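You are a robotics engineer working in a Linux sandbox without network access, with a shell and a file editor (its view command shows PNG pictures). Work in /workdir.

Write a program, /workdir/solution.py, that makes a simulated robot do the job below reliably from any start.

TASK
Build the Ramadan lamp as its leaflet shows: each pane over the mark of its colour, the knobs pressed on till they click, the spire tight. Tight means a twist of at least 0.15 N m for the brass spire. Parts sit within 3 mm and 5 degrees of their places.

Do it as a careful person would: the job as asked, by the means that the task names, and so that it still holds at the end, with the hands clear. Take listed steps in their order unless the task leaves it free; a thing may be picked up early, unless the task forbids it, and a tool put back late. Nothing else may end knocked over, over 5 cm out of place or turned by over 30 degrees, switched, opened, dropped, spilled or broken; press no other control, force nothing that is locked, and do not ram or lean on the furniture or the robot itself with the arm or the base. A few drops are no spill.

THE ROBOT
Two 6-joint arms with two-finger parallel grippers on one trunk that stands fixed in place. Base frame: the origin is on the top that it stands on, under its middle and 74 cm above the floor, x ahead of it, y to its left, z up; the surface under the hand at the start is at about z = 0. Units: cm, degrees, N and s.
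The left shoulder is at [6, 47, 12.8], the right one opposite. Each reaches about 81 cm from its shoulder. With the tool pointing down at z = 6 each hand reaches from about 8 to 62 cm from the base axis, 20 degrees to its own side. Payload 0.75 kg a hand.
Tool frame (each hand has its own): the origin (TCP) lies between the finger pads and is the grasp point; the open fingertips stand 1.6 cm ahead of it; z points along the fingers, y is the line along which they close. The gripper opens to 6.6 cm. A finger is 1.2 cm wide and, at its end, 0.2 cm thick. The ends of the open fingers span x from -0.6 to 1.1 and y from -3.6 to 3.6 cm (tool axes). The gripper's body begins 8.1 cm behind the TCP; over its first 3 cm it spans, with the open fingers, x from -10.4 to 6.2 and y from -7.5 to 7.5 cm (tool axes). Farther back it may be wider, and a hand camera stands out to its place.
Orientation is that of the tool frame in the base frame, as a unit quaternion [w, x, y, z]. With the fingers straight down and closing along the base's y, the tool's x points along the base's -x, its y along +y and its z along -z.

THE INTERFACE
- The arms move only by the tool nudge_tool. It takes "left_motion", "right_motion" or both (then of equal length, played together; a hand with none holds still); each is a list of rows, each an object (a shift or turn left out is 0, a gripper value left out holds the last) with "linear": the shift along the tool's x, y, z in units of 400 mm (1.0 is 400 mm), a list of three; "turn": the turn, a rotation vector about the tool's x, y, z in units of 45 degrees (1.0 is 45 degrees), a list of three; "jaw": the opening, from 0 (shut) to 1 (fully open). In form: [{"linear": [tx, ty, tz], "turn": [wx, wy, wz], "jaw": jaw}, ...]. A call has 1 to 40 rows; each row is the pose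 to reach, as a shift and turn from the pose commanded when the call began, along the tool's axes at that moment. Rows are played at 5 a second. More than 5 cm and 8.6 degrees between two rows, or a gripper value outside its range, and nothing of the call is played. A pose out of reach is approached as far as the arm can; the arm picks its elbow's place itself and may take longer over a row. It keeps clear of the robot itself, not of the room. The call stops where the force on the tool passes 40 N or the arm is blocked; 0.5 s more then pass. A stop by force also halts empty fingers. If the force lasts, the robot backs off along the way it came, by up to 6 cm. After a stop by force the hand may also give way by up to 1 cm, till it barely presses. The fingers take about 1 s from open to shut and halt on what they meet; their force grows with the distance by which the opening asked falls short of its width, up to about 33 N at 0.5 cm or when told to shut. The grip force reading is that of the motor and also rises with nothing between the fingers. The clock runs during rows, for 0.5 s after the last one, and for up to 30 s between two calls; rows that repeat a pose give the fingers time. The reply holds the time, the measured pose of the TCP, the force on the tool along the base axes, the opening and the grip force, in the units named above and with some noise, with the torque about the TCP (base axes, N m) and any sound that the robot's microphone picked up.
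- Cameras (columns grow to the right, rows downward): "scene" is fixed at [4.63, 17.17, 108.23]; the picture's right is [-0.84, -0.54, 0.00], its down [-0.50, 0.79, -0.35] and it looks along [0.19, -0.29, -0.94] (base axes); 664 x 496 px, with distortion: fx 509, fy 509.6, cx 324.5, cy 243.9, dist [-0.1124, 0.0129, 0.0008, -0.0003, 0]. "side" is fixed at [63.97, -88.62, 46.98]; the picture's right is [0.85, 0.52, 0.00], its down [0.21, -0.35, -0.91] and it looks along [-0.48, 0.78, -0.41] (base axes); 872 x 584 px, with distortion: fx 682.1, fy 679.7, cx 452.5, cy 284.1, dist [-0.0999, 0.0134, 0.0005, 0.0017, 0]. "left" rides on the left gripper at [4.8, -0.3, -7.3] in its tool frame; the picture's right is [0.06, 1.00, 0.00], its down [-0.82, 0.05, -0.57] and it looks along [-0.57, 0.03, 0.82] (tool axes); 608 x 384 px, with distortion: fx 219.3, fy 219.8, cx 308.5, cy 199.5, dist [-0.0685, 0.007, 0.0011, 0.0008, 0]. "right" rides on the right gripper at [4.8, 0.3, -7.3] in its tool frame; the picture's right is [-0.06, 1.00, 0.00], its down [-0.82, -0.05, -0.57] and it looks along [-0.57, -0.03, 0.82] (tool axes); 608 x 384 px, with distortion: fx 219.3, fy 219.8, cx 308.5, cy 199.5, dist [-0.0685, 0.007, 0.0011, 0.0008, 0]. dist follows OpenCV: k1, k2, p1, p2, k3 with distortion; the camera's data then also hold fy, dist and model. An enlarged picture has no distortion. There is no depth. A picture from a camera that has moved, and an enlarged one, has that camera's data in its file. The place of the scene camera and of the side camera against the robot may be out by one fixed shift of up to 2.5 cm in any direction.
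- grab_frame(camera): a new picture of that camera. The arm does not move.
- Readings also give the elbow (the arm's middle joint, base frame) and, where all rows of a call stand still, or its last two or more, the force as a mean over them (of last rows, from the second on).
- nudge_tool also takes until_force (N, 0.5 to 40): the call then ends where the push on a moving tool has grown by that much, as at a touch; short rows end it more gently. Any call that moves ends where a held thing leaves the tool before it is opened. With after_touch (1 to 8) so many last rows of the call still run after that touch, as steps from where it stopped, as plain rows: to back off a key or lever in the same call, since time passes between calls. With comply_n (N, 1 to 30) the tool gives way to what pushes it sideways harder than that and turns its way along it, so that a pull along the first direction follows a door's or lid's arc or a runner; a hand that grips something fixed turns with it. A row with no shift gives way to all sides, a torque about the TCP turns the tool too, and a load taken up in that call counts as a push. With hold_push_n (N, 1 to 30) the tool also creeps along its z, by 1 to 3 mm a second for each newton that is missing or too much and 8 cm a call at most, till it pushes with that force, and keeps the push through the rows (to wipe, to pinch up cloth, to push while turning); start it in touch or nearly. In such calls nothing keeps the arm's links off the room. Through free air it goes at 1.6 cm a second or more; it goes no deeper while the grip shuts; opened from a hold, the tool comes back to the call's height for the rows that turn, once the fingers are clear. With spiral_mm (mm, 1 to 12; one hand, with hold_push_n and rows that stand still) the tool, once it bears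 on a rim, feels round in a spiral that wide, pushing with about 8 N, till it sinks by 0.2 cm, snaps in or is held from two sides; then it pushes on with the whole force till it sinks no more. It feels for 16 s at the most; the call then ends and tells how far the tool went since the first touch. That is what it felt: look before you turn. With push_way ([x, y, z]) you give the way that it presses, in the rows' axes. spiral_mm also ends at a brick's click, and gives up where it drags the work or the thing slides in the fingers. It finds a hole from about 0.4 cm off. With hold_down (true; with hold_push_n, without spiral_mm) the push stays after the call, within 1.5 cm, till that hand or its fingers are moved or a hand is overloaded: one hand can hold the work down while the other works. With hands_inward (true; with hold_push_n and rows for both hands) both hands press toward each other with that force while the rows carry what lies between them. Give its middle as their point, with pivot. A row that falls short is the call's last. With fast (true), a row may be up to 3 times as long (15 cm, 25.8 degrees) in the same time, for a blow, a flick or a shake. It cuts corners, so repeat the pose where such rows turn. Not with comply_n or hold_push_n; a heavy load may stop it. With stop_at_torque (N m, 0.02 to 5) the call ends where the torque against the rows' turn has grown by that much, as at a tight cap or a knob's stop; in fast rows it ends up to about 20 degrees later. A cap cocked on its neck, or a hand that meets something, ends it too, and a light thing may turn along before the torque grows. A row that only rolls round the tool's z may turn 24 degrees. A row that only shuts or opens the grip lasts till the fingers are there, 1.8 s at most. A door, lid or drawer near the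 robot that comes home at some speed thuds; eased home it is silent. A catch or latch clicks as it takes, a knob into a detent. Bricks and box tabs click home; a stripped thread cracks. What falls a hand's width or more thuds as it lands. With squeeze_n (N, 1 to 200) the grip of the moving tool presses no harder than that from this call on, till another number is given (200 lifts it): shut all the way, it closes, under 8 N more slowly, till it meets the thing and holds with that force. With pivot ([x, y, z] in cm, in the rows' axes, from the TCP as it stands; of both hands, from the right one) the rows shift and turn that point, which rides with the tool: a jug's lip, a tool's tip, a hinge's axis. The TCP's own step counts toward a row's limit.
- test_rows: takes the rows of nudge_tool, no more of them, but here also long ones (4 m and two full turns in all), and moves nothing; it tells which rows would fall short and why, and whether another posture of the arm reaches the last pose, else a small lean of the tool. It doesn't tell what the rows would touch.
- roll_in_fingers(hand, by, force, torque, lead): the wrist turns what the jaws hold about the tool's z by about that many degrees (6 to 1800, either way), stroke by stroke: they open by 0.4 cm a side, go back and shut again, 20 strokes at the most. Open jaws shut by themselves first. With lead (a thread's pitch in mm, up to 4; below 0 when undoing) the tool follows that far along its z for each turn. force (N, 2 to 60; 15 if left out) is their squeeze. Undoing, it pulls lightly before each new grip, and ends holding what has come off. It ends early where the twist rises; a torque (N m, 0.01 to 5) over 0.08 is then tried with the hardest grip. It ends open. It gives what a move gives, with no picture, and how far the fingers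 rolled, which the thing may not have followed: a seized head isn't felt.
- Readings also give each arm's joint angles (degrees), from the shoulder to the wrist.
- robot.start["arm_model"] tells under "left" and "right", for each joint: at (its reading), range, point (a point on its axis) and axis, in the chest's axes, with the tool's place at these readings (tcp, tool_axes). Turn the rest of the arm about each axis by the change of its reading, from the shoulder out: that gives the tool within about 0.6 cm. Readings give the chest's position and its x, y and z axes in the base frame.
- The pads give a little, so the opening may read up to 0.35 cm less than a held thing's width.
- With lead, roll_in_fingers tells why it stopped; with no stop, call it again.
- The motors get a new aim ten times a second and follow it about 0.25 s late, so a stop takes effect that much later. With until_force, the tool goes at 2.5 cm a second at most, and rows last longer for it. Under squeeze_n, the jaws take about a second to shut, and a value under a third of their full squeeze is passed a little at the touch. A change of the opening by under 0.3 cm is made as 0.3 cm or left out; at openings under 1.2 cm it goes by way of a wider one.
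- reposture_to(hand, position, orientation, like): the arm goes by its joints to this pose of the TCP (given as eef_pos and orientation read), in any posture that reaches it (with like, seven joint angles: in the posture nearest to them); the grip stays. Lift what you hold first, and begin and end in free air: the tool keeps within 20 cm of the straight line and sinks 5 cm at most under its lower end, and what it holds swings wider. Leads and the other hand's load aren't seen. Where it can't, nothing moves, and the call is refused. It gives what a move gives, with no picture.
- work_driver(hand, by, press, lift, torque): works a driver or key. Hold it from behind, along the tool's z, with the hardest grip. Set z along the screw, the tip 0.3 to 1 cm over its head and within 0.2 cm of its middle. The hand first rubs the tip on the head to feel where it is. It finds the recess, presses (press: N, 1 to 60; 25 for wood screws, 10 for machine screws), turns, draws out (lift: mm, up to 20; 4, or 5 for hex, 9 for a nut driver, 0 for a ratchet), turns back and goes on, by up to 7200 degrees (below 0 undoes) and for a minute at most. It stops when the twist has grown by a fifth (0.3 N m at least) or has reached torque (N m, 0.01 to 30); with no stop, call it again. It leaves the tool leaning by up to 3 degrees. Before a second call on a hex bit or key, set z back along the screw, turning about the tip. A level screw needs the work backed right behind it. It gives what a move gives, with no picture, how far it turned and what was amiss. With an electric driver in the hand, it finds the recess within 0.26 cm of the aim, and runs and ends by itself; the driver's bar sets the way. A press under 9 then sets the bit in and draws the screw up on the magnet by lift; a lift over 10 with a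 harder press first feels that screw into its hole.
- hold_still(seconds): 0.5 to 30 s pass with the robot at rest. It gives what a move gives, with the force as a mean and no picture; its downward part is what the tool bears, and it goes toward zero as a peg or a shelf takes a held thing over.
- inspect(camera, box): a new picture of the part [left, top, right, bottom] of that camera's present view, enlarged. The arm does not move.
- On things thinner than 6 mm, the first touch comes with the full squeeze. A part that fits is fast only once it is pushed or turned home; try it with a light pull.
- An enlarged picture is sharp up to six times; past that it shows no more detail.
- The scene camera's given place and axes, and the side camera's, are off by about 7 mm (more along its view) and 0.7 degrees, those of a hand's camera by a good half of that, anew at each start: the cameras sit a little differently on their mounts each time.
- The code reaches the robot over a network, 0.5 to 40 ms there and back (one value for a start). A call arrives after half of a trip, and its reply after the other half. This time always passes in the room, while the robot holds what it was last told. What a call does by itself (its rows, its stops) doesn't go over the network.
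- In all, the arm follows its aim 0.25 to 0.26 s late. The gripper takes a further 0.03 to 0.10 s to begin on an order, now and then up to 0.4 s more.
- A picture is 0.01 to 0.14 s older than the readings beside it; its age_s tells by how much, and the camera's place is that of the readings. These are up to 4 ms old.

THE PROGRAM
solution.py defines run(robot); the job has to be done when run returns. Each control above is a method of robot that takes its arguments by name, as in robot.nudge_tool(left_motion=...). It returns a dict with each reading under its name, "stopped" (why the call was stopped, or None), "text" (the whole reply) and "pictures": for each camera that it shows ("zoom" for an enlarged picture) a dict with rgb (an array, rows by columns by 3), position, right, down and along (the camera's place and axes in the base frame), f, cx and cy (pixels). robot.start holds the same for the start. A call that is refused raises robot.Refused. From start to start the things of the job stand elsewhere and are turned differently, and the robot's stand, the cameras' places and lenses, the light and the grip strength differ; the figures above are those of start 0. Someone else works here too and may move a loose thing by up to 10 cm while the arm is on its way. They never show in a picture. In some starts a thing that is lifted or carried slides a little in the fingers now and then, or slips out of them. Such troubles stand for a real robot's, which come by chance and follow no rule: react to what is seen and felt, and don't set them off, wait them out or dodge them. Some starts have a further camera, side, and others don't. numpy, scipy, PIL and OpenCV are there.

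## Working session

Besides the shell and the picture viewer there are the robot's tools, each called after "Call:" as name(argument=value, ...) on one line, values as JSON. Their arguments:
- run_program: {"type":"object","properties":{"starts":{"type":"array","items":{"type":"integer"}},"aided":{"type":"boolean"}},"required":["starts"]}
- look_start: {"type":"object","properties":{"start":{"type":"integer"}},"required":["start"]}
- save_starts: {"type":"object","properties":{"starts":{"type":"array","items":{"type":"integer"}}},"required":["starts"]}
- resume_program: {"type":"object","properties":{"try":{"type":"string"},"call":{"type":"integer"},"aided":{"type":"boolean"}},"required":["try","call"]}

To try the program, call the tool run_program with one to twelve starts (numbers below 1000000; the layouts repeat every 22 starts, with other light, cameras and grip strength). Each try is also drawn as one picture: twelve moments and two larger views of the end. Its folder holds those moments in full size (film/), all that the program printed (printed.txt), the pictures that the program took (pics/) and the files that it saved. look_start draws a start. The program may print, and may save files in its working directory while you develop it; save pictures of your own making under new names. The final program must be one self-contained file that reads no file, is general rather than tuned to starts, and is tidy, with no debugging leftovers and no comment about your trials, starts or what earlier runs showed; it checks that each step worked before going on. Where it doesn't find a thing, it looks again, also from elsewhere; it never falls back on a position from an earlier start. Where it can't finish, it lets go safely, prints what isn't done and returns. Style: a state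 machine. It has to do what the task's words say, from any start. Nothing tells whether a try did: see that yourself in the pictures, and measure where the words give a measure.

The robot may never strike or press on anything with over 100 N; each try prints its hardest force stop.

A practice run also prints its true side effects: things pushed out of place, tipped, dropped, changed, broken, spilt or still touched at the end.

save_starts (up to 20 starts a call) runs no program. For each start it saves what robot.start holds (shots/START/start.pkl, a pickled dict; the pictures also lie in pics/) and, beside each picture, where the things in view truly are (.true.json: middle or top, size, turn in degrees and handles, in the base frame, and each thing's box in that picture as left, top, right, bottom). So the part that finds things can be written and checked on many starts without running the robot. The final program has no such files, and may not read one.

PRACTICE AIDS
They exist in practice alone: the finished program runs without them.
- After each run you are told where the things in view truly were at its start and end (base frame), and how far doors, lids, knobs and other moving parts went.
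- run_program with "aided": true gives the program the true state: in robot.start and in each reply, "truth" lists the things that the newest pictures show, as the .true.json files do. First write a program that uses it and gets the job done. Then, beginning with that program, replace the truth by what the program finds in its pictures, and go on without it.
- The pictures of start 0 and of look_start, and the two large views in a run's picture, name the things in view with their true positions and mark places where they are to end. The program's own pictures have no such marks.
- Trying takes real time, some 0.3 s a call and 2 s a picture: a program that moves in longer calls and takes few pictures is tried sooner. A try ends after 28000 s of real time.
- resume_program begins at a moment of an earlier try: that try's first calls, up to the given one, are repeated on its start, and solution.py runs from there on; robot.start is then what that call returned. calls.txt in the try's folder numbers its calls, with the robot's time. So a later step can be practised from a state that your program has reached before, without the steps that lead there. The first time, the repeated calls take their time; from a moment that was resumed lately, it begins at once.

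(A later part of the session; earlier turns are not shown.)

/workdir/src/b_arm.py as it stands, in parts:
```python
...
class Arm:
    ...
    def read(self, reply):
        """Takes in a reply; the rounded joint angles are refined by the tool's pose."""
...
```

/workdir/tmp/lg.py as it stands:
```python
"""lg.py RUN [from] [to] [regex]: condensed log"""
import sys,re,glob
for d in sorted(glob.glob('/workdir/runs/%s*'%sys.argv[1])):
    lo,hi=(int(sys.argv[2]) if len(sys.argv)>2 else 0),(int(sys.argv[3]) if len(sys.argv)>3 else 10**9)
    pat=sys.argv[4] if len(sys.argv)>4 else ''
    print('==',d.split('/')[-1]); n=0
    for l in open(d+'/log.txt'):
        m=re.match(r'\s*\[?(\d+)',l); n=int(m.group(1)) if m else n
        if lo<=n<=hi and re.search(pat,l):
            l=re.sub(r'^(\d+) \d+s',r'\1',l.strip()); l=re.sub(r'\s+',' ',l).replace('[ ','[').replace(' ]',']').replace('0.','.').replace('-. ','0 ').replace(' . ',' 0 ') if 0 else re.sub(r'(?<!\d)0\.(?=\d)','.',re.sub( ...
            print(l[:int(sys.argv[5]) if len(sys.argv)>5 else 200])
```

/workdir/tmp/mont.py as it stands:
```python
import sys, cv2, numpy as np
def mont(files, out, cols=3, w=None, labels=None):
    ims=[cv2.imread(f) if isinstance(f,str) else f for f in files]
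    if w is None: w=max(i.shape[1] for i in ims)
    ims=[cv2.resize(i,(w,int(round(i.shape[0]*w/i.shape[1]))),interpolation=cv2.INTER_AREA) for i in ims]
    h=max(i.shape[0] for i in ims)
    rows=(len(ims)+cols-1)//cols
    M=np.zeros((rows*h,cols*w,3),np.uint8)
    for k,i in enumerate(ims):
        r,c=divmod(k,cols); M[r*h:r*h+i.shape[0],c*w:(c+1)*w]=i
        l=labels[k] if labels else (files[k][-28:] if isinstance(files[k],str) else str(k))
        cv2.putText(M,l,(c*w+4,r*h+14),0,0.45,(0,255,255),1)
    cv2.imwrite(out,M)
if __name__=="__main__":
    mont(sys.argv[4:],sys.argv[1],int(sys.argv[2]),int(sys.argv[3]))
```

```bash
cd /workdir/tmp; python3 lg.py 040_start7_ 0 1 x; sed -i 's/sys.argv\[1\]))):/sys.argv[1].replace("$","")+("" if not sys.argv[1].endswith("$") else "\\0"))) or sorted(glob.glob("\/workdir\/runs\/"+sys.argv[1].rstrip("$")))):/' /dev/null; python3 - <<'E'
s=open('lg.py').read()
s=s.replace("glob.glob('/workdir/runs/%s*'%sys.argv[1])","glob.glob('/workdir/runs/%s'%sys.argv[1]) or glob.glob('/workdir/runs/%s*'%sys.argv[1])")
open('lg.py','w').write(s)
E
python3 lg.py 040 0 300 'calibrated' 200 | grep -v ==; python3 lg.py 040_start7 880 1000 'sight|frame|lamp' 170;  python3 lg.py 040_start7 1440 1470 'sight|frame|lamp' 170; python3 mont.py /workdir/tmp/m.png 1 1600 ../runs/040_start7/n1034.jpg ../runs/040_start7/n1463.jpg
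```

```text
125 calibrated [32.1 -1.27 0. 0. 0. 31.31] [.03 .03 .01 .02 .01 .01 .02 .01 .02 .01 .01 .02 .02 .01 .02 .03 .02 .01]
125 calibrated [29.68 12.53 0. 0. 0. 13.07] [.01 .01 .01 .01 .01 .01 .01 .01 .01 .02 .03 .03 .02 .02 .01 .02 .03 .02]
205 calibrated [28.21 5.74 0. 0. 0. 30.63] [.03 .02 .02 .02 .01 .03 .01 .02 .02 .01 .02 .02 .02 .02 .02 .01 .02 .02]
124 calibrated [19.65 6.8 0. 0. 0. 31.97] [.01 .02 .01 .01 .02 .02 .01 .02 .02 .02 .02 .03 .01 .01 .04 .02 .02 .01]
128 calibrated [16.84 -1.3 0. 0. 0. 31.12] [.04 .03 .02 .02 .02 .02 .02 .02 .02 .01 .04 .02 .01 .01 .01 .01 .01 .01]
125 calibrated [26.98 9.97 0. 0. 0. 2.34] [.02 .01 .02 .01 .01 .01 .02 .01 .01 .01 .01 .01 .01 .01 .01 .01 .01 .01]
126 calibrated [31.14 8.39 0. 0. 0. 29.65] [.02 .01 .01 .02 .01 0. .01 .01 .01 .01 .04 .03 .04 .03 .02 .02]
126 calibrated [32.75 .56 0. 0. 0. 26.13] [.02 .02 .01 .01 .01 .01 .01 .03 .03 .01 .01 .01 0. .01 .01 .01 .01 .01]
== 040_start7
885 sight collar [-.04 .02 -.05 -.53 .76 -.05] base [-.03 .07 .01] [-.05 -.23 -.08] .90/259 .94/272 .85/360 .86/358 .86/419 .88/751
892 sight collar [.02 .03 .02 .09 .03 -.1] base [-.02 .04 0.] [-.07 -.21 -.08] .89/292 .95/282 .81/385 .83/385 .87/436 .89/743
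922 sight knob [-.3 .04 .07 -.18 1.64 .62] base [.07 .02 .06] [0. 0. 0.] .74/111 .69/96 .82/161
930 sight knob [.04 .02 -.24 -.11 8.08 .45] base [-.23 .15 -.03] [-.04 -.11 -.05] .76/155 .37/136 .46/95 .54/184 .59/205 .69/576
936 sight knob [.05 .02 .13 -.09 1.17 .11] base [-.22 .33 .04] [-.04 -.02 0.] .73/151 .39/146 .55/118 .58/206 .38/192 .59/630
958 sight knob [.31 .12 .64 -.2 -6.55 .64] base [-.23 .09 -.1] [-.01 -.08 .05] .00/0 .74/142 .19/6 .20/65 .76/154 .70/545
973 sight knob [-.39 -.12 -.59 .06 4.92 .04] base [-.15 .2 .02] [-.1 -.16 -.08] .79/148 .37/135 .74/168 .53/146 .67/204 .70/576
980 sight knob [.05 .04 -.01 .08 -.4 -.23] base [-.2 .12 .06] [-.04 -.15 -.06] .81/149 .33/130 .50/109 .53/210 .58/197 .68/592
995 sight knob [-.06 0. .07 -.18 2.53 .46] base [-.2 .13 .06] [-.05 -.13 -.11] .76/143 .44/144 .43/260 .45/126 .65/200 .69/575
== 040_start7
1463 sight knob [.28 -.14 .11 -.29 -13.61 -.89] base [.03 -.31 -.06] [.19 -.15 -.35] .26/121 .70/175 .37/57 .52/74 .58/132 .84/647sed: couldn't edit /dev/null: not a regular file
```

View /workdir/tmp/m.png

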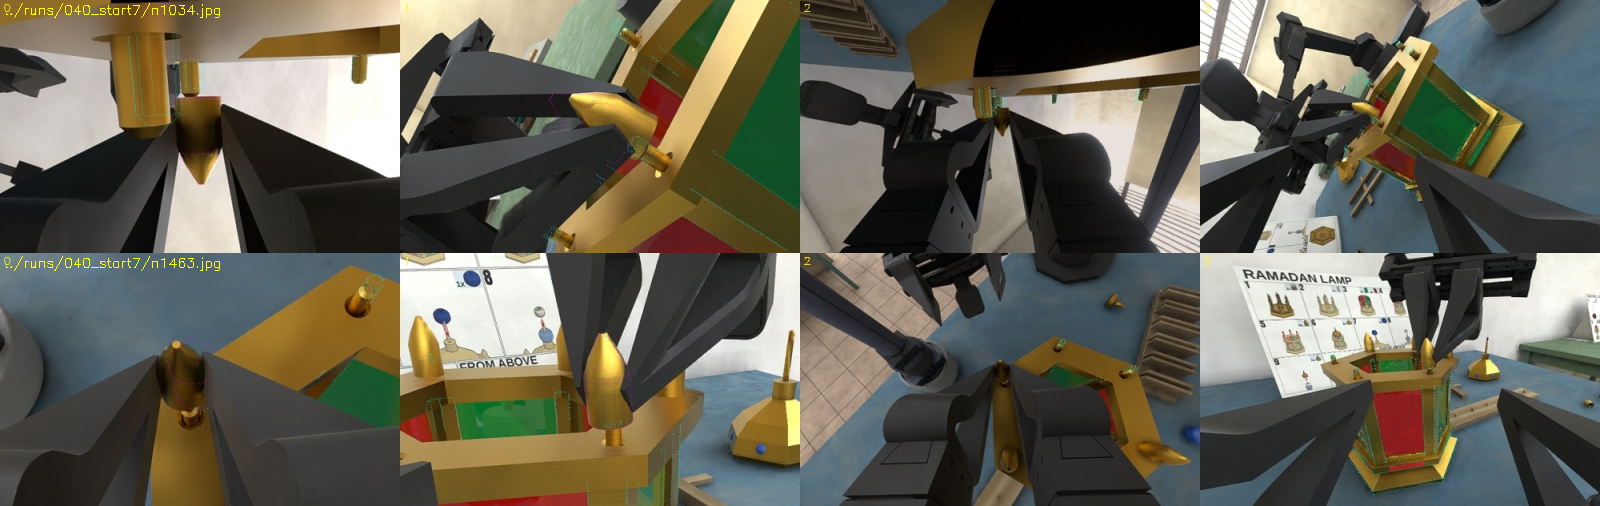

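```bash
cd /workdir; ls; wc -l src/*.py dev/*.py; cat solution.py; ls runs | tail -20; nproc
```

```text
dev
pics
runs
shots
solution.py
src
start0
tmp
   120 src/a_geometry.py
   226 src/b_arm.py
   126 src/c_shapes.py
   300 src/d_vision.py
   146 src/e2_things.py
   124 src/e_room.py
   293 src/f_bench.py
   113 src/g_survey.py
   229 src/h_plan.py
   354 src/i_skills.py
   260 src/j_machine.py
    36 dev/drive.py
   113 dev/edge.py
    28 dev/fake.py
    59 dev/harness.py
    41 dev/kin.py
    57 dev/shapes.py
    25 dev/show.py
    47 dev/simple.py
  2697 total
import sys; sys.path.insert(0,'/workdir/dev')
from drive import *
def run(robot):
    real,count=j_machine.press,[0]
    def press(*a):
        count[0]+=1
        if count[0] not in (2,5): real(*a)
    j_machine.press=press
    go(robot,pics=1)
038_start0
038_start1
038_start2
038_start3
039_start0
039_start1
039_start2
039_start4
039_start5
039_start6
039_start7
039_start8
040_start1
040_start10
040_start11
040_start3
040_start4
040_start5
040_start7
040_start9
2
```

```bash
cd /workdir/src; cat a_geometry.py c_shapes.py b_arm.py
```

```text
"""Builds the Ramadan lamp: candle, panes, collar, knobs, dome, two beads and the spire.

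Both arms are first calibrated on pictures of the lamp's frame and the table is surveyed. Then a
state machine takes one part after the other: it finds the part, plans a grip that suits both the
place where it lies and its seat (by way of the table if there is none), measures it in the fingers
against the lamp, feeds it in and checks the result. Lengths are in cm, angles in degrees and poses
are 4 x 4 matrices.
"""
import itertools
import re
from dataclasses import dataclass, replace
from functools import lru_cache

import cv2
import numpy as np
from scipy.spatial.transform import Rotation

cv2.setNumThreads(1)

# ---------------------------------------------------------------------------------------- geometry

X, Y, Z = 0, 1, 2
UP = np.array([0.0, 0.0, 1.0])
COS30 = np.cos(np.pi / 6)
inv = np.linalg.inv


def norm(v):
    return np.linalg.norm(v, axis=-1)


def unit(v):
    return v / (norm(v)[..., None] + 1e-12)


def wrap(angle, period=360):
    return (angle + period / 2) % period - period / 2


def turn(axis, angle):
    """Rotations about a coordinate axis; angle may be an array."""
    a = np.radians(np.asarray(angle, float))
    i, j = (axis + 1) % 3, (axis + 2) % 3
    pose = np.zeros(a.shape + (4, 4))
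    pose[..., axis, axis] = pose[..., 3, 3] = 1
    pose[..., i, i] = pose[..., j, j] = np.cos(a)
    pose[..., j, i] = np.sin(a)
    pose[..., i, j] = -np.sin(a)
    return pose


def shift(x=0.0, y=0.0, z=0.0):
    xyz = np.stack(np.broadcast_arrays(x, y, z), -1)
    pose = np.tile(np.eye(4), xyz.shape[:-1] + (1, 1))
    pose[..., :3, 3] = xyz
    return pose


def motion(six):
    """Poses from shifts and rotation vectors."""
    six = np.asarray(six, float)
    pose = shift(*np.moveaxis(six[..., :3], -1, 0))
    matrices = Rotation.from_rotvec(six[..., 3:].reshape(-1, 3), degrees=True).as_matrix()
    pose[..., :3, :3] = matrices.reshape(six.shape[:-1] + (3, 3))
    return pose


def six_of(pose):
    """The inverse of motion."""
    vectors = Rotation.from_matrix(pose[..., :3, :3].reshape(-1, 3, 3)).as_rotvec(degrees=True)
    return np.concatenate([pose[..., :3, 3], vectors.reshape(pose.shape[:-2] + (3,))], -1)


def carry(pose, points):
    """Points, given in the axes of one or many poses, in the axes that those are given in."""
    points = np.asarray(points, float)
    if points.ndim == 1:
        return pose[..., :3, :3] @ points + pose[..., :3, 3]
    return points @ np.swapaxes(pose[..., :3, :3], -1, -2) + pose[..., None, :3, 3]


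def between(first, last, shares):
    """Poses on the straight way from one pose to another."""
    return first @ motion(np.multiply.outer(shares, six_of(inv(first) @ last)))


def heading(v):
    return np.degrees(np.arctan2(v[..., 1], v[..., 0]))


def lean(pose):
    """Angle between a pose's z axis and the vertical."""
    return np.degrees(np.arccos(np.clip(pose[..., 2, 2], -1, 1)))


def grid(*axes):
    """All combinations of the given values, one array for each axis."""
    return [a.ravel() for a in np.meshgrid(*axes, indexing="ij")]


def least_squares(residuals, size, rounds=6):
    """Gauss-Newton from zero; residuals takes and gives one row for each trial."""
    x = np.zeros(size)
    trials = np.vstack([np.zeros(size), 1e-3 * np.eye(size)])
    for _ in range(rounds):
        r = residuals(x + trials)
        x = x - np.linalg.lstsq((r[1:] - r[0]).T / 1e-3, r[0], rcond=None)[0]
    return x


def note(*words, **more):
    for listener in LISTENERS:
        listener(*words, **more)


LISTENERS = []


class Setback(Exception):
    """A step has not worked."""
from a_geometry import *

# ------------------------------------------------------------------------------------------ shapes


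class Shape:
    """A body made of flat faces."""

    def __init__(self, *lofts):
        """Each loft is a stack of rings of corners, bottom first and counterclockwise."""
        corners, faces = [], []
        for rings in lofts:
            rings = np.asarray(rings, float)
            index = len(corners) + np.arange(rings[..., 0].size).reshape(rings.shape[:2])
            ahead = np.roll(index, -1, 1)
            faces += list(np.stack([index[:-1], ahead[:-1], ahead[1:], index[1:]], -1).reshape(-1, 4))
            if not np.allclose(rings[0], rings[-1]):
                faces += [index[0, ::-1], index[-1]]
            corners += list(rings.reshape(-1, 3))
        self.corners = np.array(corners)
        self.middle = (self.corners.min(0) + self.corners.max(0)) / 2
        self.radius = norm(self.corners - self.middle).max()
        self.normals = unit(np.array([np.cross(self.corners[f], self.corners[np.roll(f, -1)]).sum(0) for f in faces]))
        sides = {}
        for number, face in enumerate(faces):
            for pair in zip(face, np.roll(face, -1)):
                sides.setdefault(tuple(sorted(pair)), []).append(number)
        self.edges = np.array(list(sides))
        self.beside = self.normals[[(s[0], s[-1]) for s in sides.values()]]  # of the faces at each edge
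        self.creased = np.sum(self.beside[:, 0] * self.beside[:, 1], -1) < 0.9
        self.triangles = np.array([(f[0], a, b) for f in faces for a, b in zip(f[1:], f[2:])])

    @lru_cache(None)
    def skin(self, spacing):
        """Points all over the surface."""
        def thin(points):
            return points[np.unique(np.round(points / spacing) @ (1, 1e3, 1e6), return_index=True)[1]]

        patches = [self.corners]
        for a, b, c in self.corners[self.triangles]:
            u, v = grid(*[np.linspace(0, 1, int(2 * side / spacing) + 2) for side in (max(norm(b - a), norm(c - a)), norm(c - b))])
            patches.append(thin(a + np.outer(u, b - a) + np.outer(u * v, c - b)))
        return thin(np.vstack(patches))

    def hides(self, pose, points):
        """Which points lie behind the shape; pose and points are in a camera's axes."""
        middle, hidden = carry(pose, self.middle), np.zeros(len(points), bool)
        near = (norm(np.cross(unit(points), middle)) < self.radius) & (norm(points) > norm(middle) - self.radius)
        if near.any():
            triangles = carry(pose, self.corners)[self.triangles]
            triangles = triangles[np.linalg.det(triangles) < -1e-6]
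            weights = inv(triangles.transpose(0, 2, 1)).astype(np.float32) @ points[near].T.astype(np.float32)
            hidden[near] = np.any((weights.min(1) >= 0) & (weights.sum(1) > 1 + 0.04 / norm(points[near])), 0)
        return hidden


def lathe(profile, sides=24, pose=np.eye(4)):
    angles = np.arange(sides) * 2 * np.pi / sides
    return carry(pose, [np.stack([r * np.cos(angles), r * np.sin(angles), np.full(sides, z)], 1) for r, z in profile])


def hexagon(profile):
    """A six-sided loft from distances to the flats; a corner lies on the x axis."""
    return lathe([(flat / COS30, z) for flat, z in profile], 6)


def slabs(*levels):
    """A four-sided loft from (x0, x1, y0, y1, z)."""
    return np.array([[(x0, y0, z), (x1, y0, z), (x1, y1, z), (x0, y1, z)] for x0, x1, y0, y1, z in levels], float)


def box(x0, x1, y0, y1, z0, z1):
    return slabs((x0, x1, y0, y1, z0), (x0, x1, y0, y1, z1))


DECK, POST_TOP, PIN_TOP, PIN_CIRCLE, PANE_PLANE, WOOD_TOP = 3.6, 12.7, 14.6, 6.466, 5.6, 1.2


def frame_shape():
    lofts = [hexagon([(7.4, 0), (7.4, 0.6), (4.465, 2.2)]), hexagon([(6.7, 2.6), (6.7, DECK)]),
             lathe([(2, DECK), (2, 4.86), (1.55, 4.86), (1.55, DECK), (2, DECK)])]
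    for corner in turn(Z, np.arange(0, 360, 60)):
        lofts.append(lathe([(0.25, POST_TOP), (0.25, PIN_TOP - 0.115), (0.135, PIN_TOP)], 12, corner @ shift(PIN_CIRCLE)))
        lofts.append(carry(corner @ turn(Z, 30), box(5.8, 6.05, -2.3, 2.3, DECK, 4.2)))
        for wall, rim in (((5.8, 6.1), (5.95, 6.1)), ((5.1, 5.4), (5.1, 5.25))):
            for side in (1, -1):
                rings = [[(inner, -2.3, z), (inner, -inner / 3 ** 0.5, z), (outer, -outer / 3 ** 0.5, z), (outer, -2.3, z)]
                         for (inner, outer), z in ((wall, DECK), (wall, POST_TOP - 0.42), (rim, POST_TOP))]
                lofts.append(carry(corner @ turn(Z, 30 * side), np.multiply(rings, (1, side, 1))[:, ::side]))
    return Shape(*lofts)


def bored(profile, bore, chamfer, depth):
    """A turned part with a chamfered hole in its underside."""
    inside = [(bore, depth), (bore, chamfer - bore), (chamfer, 0)]
    return Shape(lathe(inside[2:] + profile + inside))


FRAME = frame_shape()
LAMP_BODY = Shape(hexagon([(7.4, 0), (7.4, 16.5)]))
CANDLE = Shape(lathe([(1.3, 0), (1.5, 0.2), (1.5, 6.8), (1.3, 7), (0.2, 7), (0.4, 7.55), (0.1, 8.6)]))
PANE = Shape(box(-2.7, 2.7, -0.15, 0.15, 0, 9))
COLLAR = Shape(hexagon([(4.4, 0), (6.9, 0), (6.9, 1), (4.4, 1), (4.4, 0)]))
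KNOB = bored([(0.65, 0), (0.65, 1.42), (0.1, 2.4), (0.01, 2.4)], 0.28, 0.37, 1.0)
DOME = Shape(hexagon([(4.1, 0), (4.3, 0.7)]), hexagon([(4.8, 0.7), (4.5, 2.4), (3.5, 3.8), (1.1, 5.6)]),
             lathe([(1.1, 5.6), (1.1, 7.2)]), lathe([(0.3, 7.2), (0.3, 11.6), (0.2, 11.7)], 12))
BLUE_BEAD = bored([(1, 0), (1.5, 0.6), (1.5, 1.6), (1, 2.2), (0.45, 2.2)], 0.33, 0.45, 2.08)
WHITE_BEAD = bored([(0.73, 0), (1.1, 0.46), (1.1, 1.14), (0.73, 1.6), (0.45, 1.6)], 0.33, 0.45, 1.48)
SPIRE = bored([(0.9, 0), (1.25, 0.24), (1.25, 1.24), (0.49, 1.83), (0.1, 4.02), (0.01, 4.02)], 0.3, 0.42, 1.0)
BOARD = Shape(box(-13, 13, -2.5, 2.5, 0, WOOD_TOP),
              *[lathe([(0.2, WOOD_TOP), (0.2, 2)], 8, shift(x)) for x in np.arange(-10.5, 11, 4.2)])
RACK = Shape(box(-3.6, 3.6, -12.1, 12.1, 0, WOOD_TOP),
             *[box(-3.4, 3.4, y - 0.25, y + 0.25, WOOD_TOP, 2.7) for y in np.add(*grid(np.arange(-10.5, 11, 4.2), (-0.8, 0.8)))])
LEAFLET = Shape(slabs((0, 17, -21.3, 21.3, 0), (0, 17, -21.3, 21.3, 0.6), (15, 17, -21.3, 21.3, 38)))

PAD = np.array([0.33, 0.0, 1.55])  # the middle of the fingertips in the tool's axes
FINGER = slabs((-1.9, 1.9, 0.8, 2.75, -7.4), (-2.7, 3.0, 0.65, 2.85, -5.0), (-2.15, 2.2, 0.45, 2.5, -3.3),
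               (-0.15, 0.83, 0, 0.2, PAD[2]))
FINGERS = {1: Shape(FINGER), -1: Shape((FINGER * (1, -1, 1))[:, ::-1])}
PALM = Shape(box(-2, 2, -7.5, 7.5, -10, -7.4), box(-3, 3, -7.5, 7.5, -10, -9), box(-3.8, 3, -3, 3, -20, -9),
             box(-10.6, -3.8, -2.3, 2.3, -13.5, -8.6), box(2, 6.3, -0.8, 0.8, -9.4, -7.2))


def fingers(width):
    """The two fingers as (shape, pose in the tool's axes)."""
    return [(shape, shift(y=side * width / 2)) for side, shape in FINGERS.items()]
from c_shapes import *

# -------------------------------------------------------------------------------------------- arms

ELBOW, FOREARM, HAND = (5.955, 0.0, 30.0), 30.0, 20.0
LOWEST = np.array([-170, -98, 32, -165, 14, -168])  # keeps off the stops and the singular postures
HIGHEST = np.array([170, 66, 172, 165, 121, 168])
PLAY = np.array([0.1, 0.55, 0.4, 0.1, 0.18, 0.1])  # how far friction lets each joint trail its aim
STIFFNESS = np.array([60, 250, 250, 70, 130, 10])  # N m to the radian
JAW = 6.6


def links(q):
    """Poses of the elbow, the wrist and the tool against the shoulder."""
    q = np.moveaxis(np.asarray(q, float), -1, 0)
    elbow = turn(Z, q[0]) @ turn(Y, q[1]) @ shift(*ELBOW) @ turn(Y, q[2])
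    wrist = elbow @ shift(z=FOREARM) @ turn(Z, q[3]) @ turn(Y, q[4])
    return elbow, wrist, wrist @ turn(Z, q[5]) @ shift(z=HAND)


def joints_for(tool):
    """Joint angles for tool poses against the shoulder; NaN where they are out of reach."""
    wrist = tool[..., :3, 3] - HAND * tool[..., :3, 2]
    upper, offset = np.hypot(ELBOW[0], ELBOW[2]), np.arctan2(ELBOW[0], ELBOW[2])
    with np.errstate(invalid="ignore"):
        bend = np.arccos((norm(wrist) ** 2 - upper ** 2 - FOREARM ** 2) / (2 * upper * FOREARM))
    q1 = heading(wrist)
    q2 = np.degrees(np.arctan2(norm(wrist[..., :2]), wrist[..., 2]) - offset
                    - np.arctan2(FOREARM * np.sin(bend), upper + FOREARM * np.cos(bend)))
    q3 = np.degrees(bend + offset)
    rest = turn(Y, -q2 - q3) @ turn(Z, -q1) @ tool
    q6 = np.degrees(np.arctan2(rest[..., 2, 1], -rest[..., 2, 0]))
    return np.stack([q1, q2, q3, heading(rest[..., :3, 2]), lean(rest), q6], -1)


def allowed(q):
    """Whether joint angles lie within their limits, with the wrist well out from the turret's axis."""
    outward = FOREARM * (np.sin(np.radians(q[..., 1] + 11)) + np.sin(np.radians(q[..., 1] + q[..., 2])))
    return np.all((q >= LOWEST) & (q <= HIGHEST), -1) & (outward > 7)


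def weight_on_joints(q):
    """The pattern of gravity's torque on each joint."""
    elbow, wrist, tool = links(q)
    pull = np.cross(tool[..., :3, 2], -UP)
    fore = np.sin(np.radians(q[..., 1] + q[..., 2]))
    pitch = np.sum(pull * elbow[..., :3, 1], -1)
    return np.stack([0 * fore, np.sin(np.radians(q[..., 1] + 11)) + 0.6 * fore + 0.2 * pitch,
                     fore + 0.4 * pitch, np.sum(pull * elbow[..., :3, 2], -1),
                     np.sum(pull * wrist[..., :3, 1], -1),
                     np.sum(np.cross(tool[..., :3, 0], -UP) * tool[..., :3, 2], -1)], -1)


def camera_pose(picture):
    axes = np.transpose([picture["right"], picture["down"], picture["along"]])
    pose = shift(*picture["position"])
    pose[:3, :3] = Rotation.from_matrix(axes).as_matrix()
    return pose


class Dropped(Setback):
    """The held part has left the fingers."""


class Arm:
    """One arm: where it truly is, and how to get it to a pose in spite of sag and friction."""

    def __init__(self, robot, side):
        self.robot, self.side = robot, side
        model = robot.start["arm_model"][side]
        self.shoulder = shift(*np.add(model["point"][1], np.round(robot.start["chest position"], 1)))
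        self.signs = np.ones(6)
        self.signs[[0, 3, 5]] = np.sign(model["axis"][0][2])
        self.errors = np.zeros((4, 6))  # of the shoulder, joint zeros, joint sag and camera mount
        self.clicked = self.stirred = False
        self.read(robot.start)
        self.aim, self.way, self.lead = self.q.copy(), np.zeros(6), 0.0
        self.lens = {key: robot.start["pictures"][side][key] for key in ("f", "cx", "cy")}
        self.lens["size"] = robot.start["pictures"][side]["rgb"].shape[1::-1]
        self.mount = inv(self.as_read(self.q)) @ camera_pose(robot.start["pictures"][side])
        self.sore = []  # postures in which steps have failed lately
        self.held = None  # the part in the fingers
        self.grip = None  # its pose in the tool's axes

    def read(self, reply):
        """Takes in a reply; the rounded joint angles are refined by the tool's pose."""
        def value(name):
            return np.array(reply[f"{self.side}_{name}"], float)
        pose = shift(*value("eef_pos"))
        pose[:3, :3] = Rotation.from_quat(np.roll(value("orientation"), -1)).as_matrix()
        rough = np.delete(value("joint angles"), 2) * self.signs
        spread = np.repeat([0.008, 0.04], 3)
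        self.q = rough + least_squares(
            lambda d: np.hstack([d / 0.03, six_of(inv(pose) @ self.as_read(rough + d)) / spread]), 6, 1)
        self.width, self.force, self.torque = float(value("gripper_width")), value("wrist_force"), value("wrist_torque")
        self.reply = reply
        for sound in re.findall("snap|click|pop", "".join(re.findall("heard:.*", reply.get("text", "")))):
            self.clicked = sound != "pop"

    def as_read(self, q):
        return self.shoulder @ links(q)[2]

    def links(self, q, errors=None):
        """True poses of the elbow, the wrist and the tool at these joint readings."""
        base, zeros, sag, _ = np.moveaxis(self.errors if errors is None else errors, -2, 0)
        return [self.shoulder @ motion(base) @ link for link in links(q + zeros + sag * weight_on_joints(q))]

    @property
    def tool(self):
        return self.links(self.q)[2]

    @property
    def bodies(self):
        """The hand as (shape, pose)."""
        tool = self.tool
        return [(PALM, tool)] + [(shape, tool @ pose) for shape, pose in fingers(self.width)]

    @property
    def eye(self):
        """True pose of the camera in the tool's axes."""
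        return self.mount @ motion(self.errors[3])

    def solve(self, tool):
        """Joint readings at which the tool truly has these poses."""
        base, zeros, sag, _ = self.errors
        q = joints_for(inv(self.shoulder @ motion(base)) @ tool) - zeros
        return q - sag * weight_on_joints(q - sag * weight_on_joints(q))

    def play(self, aims, opening=None):
        """Sends joint aims as rows of tool poses."""
        for first in range(0, len(aims), 40):
            batch = np.array(aims[first:first + 40])
            steps = six_of(inv(self.as_read(self.aim)) @ self.as_read(batch))
            rows = [{"linear": (s[:3] / 40).tolist(), "turn": (s[3:] / 45).tolist()} for s in steps]
            if opening is not None:
                rows[0]["jaw"] = float(np.clip(opening / JAW, 0, 1))
            self.read(self.robot.nudge_tool(**{f"{self.side}_motion": rows}))
            self.aim, self.stirred = batch[-1], True
            if self.reply["stopped"] or "out of reach" in self.reply["text"]:
                self.aim, self.way = self.q.copy(), np.zeros(6)
                cause = self.reply["stopped"] or "out of reach"
                raise (Dropped if "left the tool" in cause else Setback)(f"the {self.side} arm was stopped: {cause}")

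    def follow(self, route, stride=3.5):
        """Goes through joint readings; the aim leads each joint by its friction."""
        route = np.vstack([self.q, route])
        centre = self.aim - self.q - PLAY * self.way
        aims = [self.aim]
        for here, there in zip(route, route[1:]):
            self.way = np.where(abs(there - here) > 0.06, np.sign(there - here), self.way)
            aims += list(np.linspace(aims[-1], there + centre + PLAY * self.way, 21)[1:])
        poses = self.as_read(np.array(aims))
        steps = six_of(inv(poses[:-1]) @ poses[1:])
        effort = np.cumsum([0, *np.maximum(norm(steps[:, :3]) / stride, norm(steps[:, 3:]) / 7) + 1e-9])
        count = int(effort[-1]) + 1
        marks = np.linspace(0, effort[-1], count + 1)[1:]
        if count > 2:
            marks = np.sort([*marks, 0.3 * marks[0], marks[-1] - 0.3 * marks[0]])
        self.play(np.transpose([np.interp(marks, effort, a) for a in np.transpose(aims)]))

    def step_to(self, tool, stride=2.0):
        """Goes straight to a true pose, once."""
        start = self.tool
        count = int(norm(tool[:3, 3] - start[:3, 3]) / 2) + 1
        route = self.solve(between(start, tool, np.linspace(0, 1, count + 1)[1:]))
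        if not np.isfinite(route).all() or abs(route - self.q).max() > 90:
            raise Setback(f"the {self.side} arm cannot reach on a straight way")
        self.follow(route, stride)

    def miss(self, tool, point=(0, 0, 0)):
        """By how much a point of the tool is off the place that it has at that pose."""
        return carry(self.tool, point) - carry(tool, point)

    def settle(self, tool, within=0.1, point=(0, 0, 0), tries=6):
        for _ in range(tries):
            if norm(self.miss(tool, point)) < within:
                break
            self.step_to(tool)

    def feed(self, tool, way=UP, point=PAD, step=0.15, push=0.4, steer=True, beyond=0.0):
        """Goes to a pose from the side way, in short steps, and up to beyond past it. With steer it keeps a point
        on its line, else it leaves that to a guide. It ends where it meets something and trails its aim by about
        push; gives the distance left."""
        self.lead = 0.0
        for _ in range(150):
            miss = self.miss(tool, point)
            left, aside = miss @ way, miss - (miss @ way) * way
            if left < 0.04 - beyond or self.lead > np.interp(self.force @ way, [0, 6, 6 + 22 * push], [push + 0.9, push, 0.1]):
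                break
            ahead = min(step, left + beyond + 0.02) * (0.35 if steer and norm(aside) > 0.13 else 1)
            goal = shift(*0.4 * aside + (left - ahead) * way) @ tool if steer else shift(*-ahead * way) @ self.tool
            self.step_to(goal, 1.0)
            self.lead += self.miss(goal, point) @ way
        return left

    def adjust(self, change):
        """Changes the joints' aims as such, wherever the joints are."""
        count = int(abs(change) @ (1, 1, 1, 0.6, 0.6, 0.5) / 4) + 1
        self.play(self.aim + np.outer(np.linspace(0, 1, count + 1)[1:], change))

    def ease(self, way=UP):
        """Takes back the push that feed has built up."""
        if self.lead > 0.1:
            self.adjust(np.nan_to_num(self.solve(shift(*self.lead * way) @ self.tool) - self.solve(self.tool)))
        self.lead = 0.0

    def bear_down(self, point, force):
        """Adds to the push that a point of the tool exerts straight down."""
        heights = carry(self.links(self.q + np.vstack([np.zeros(6), 0.01 * np.eye(6)]))[2], point)[:, 2]
        levers = (heights[1:] - heights[0]) / 100 / np.radians(0.01)
        self.adjust(-np.degrees(force * levers / STIFFNESS))

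    def slacken(self):
        """Takes back the lead that the aim has for friction, so that the arm stays where it is."""
        self.adjust(-PLAY * self.way)
        self.way = np.zeros(6)

    def set_jaw(self, opening):
        if abs(opening - self.width) > 0.1:
            self.play([self.aim] * 2, opening)

    def rest(self):
        """Lets the arm come to rest after a move."""
        if self.stirred:
            self.read(self.robot.hold_still(seconds=0.5))
            self.stirred = False
```

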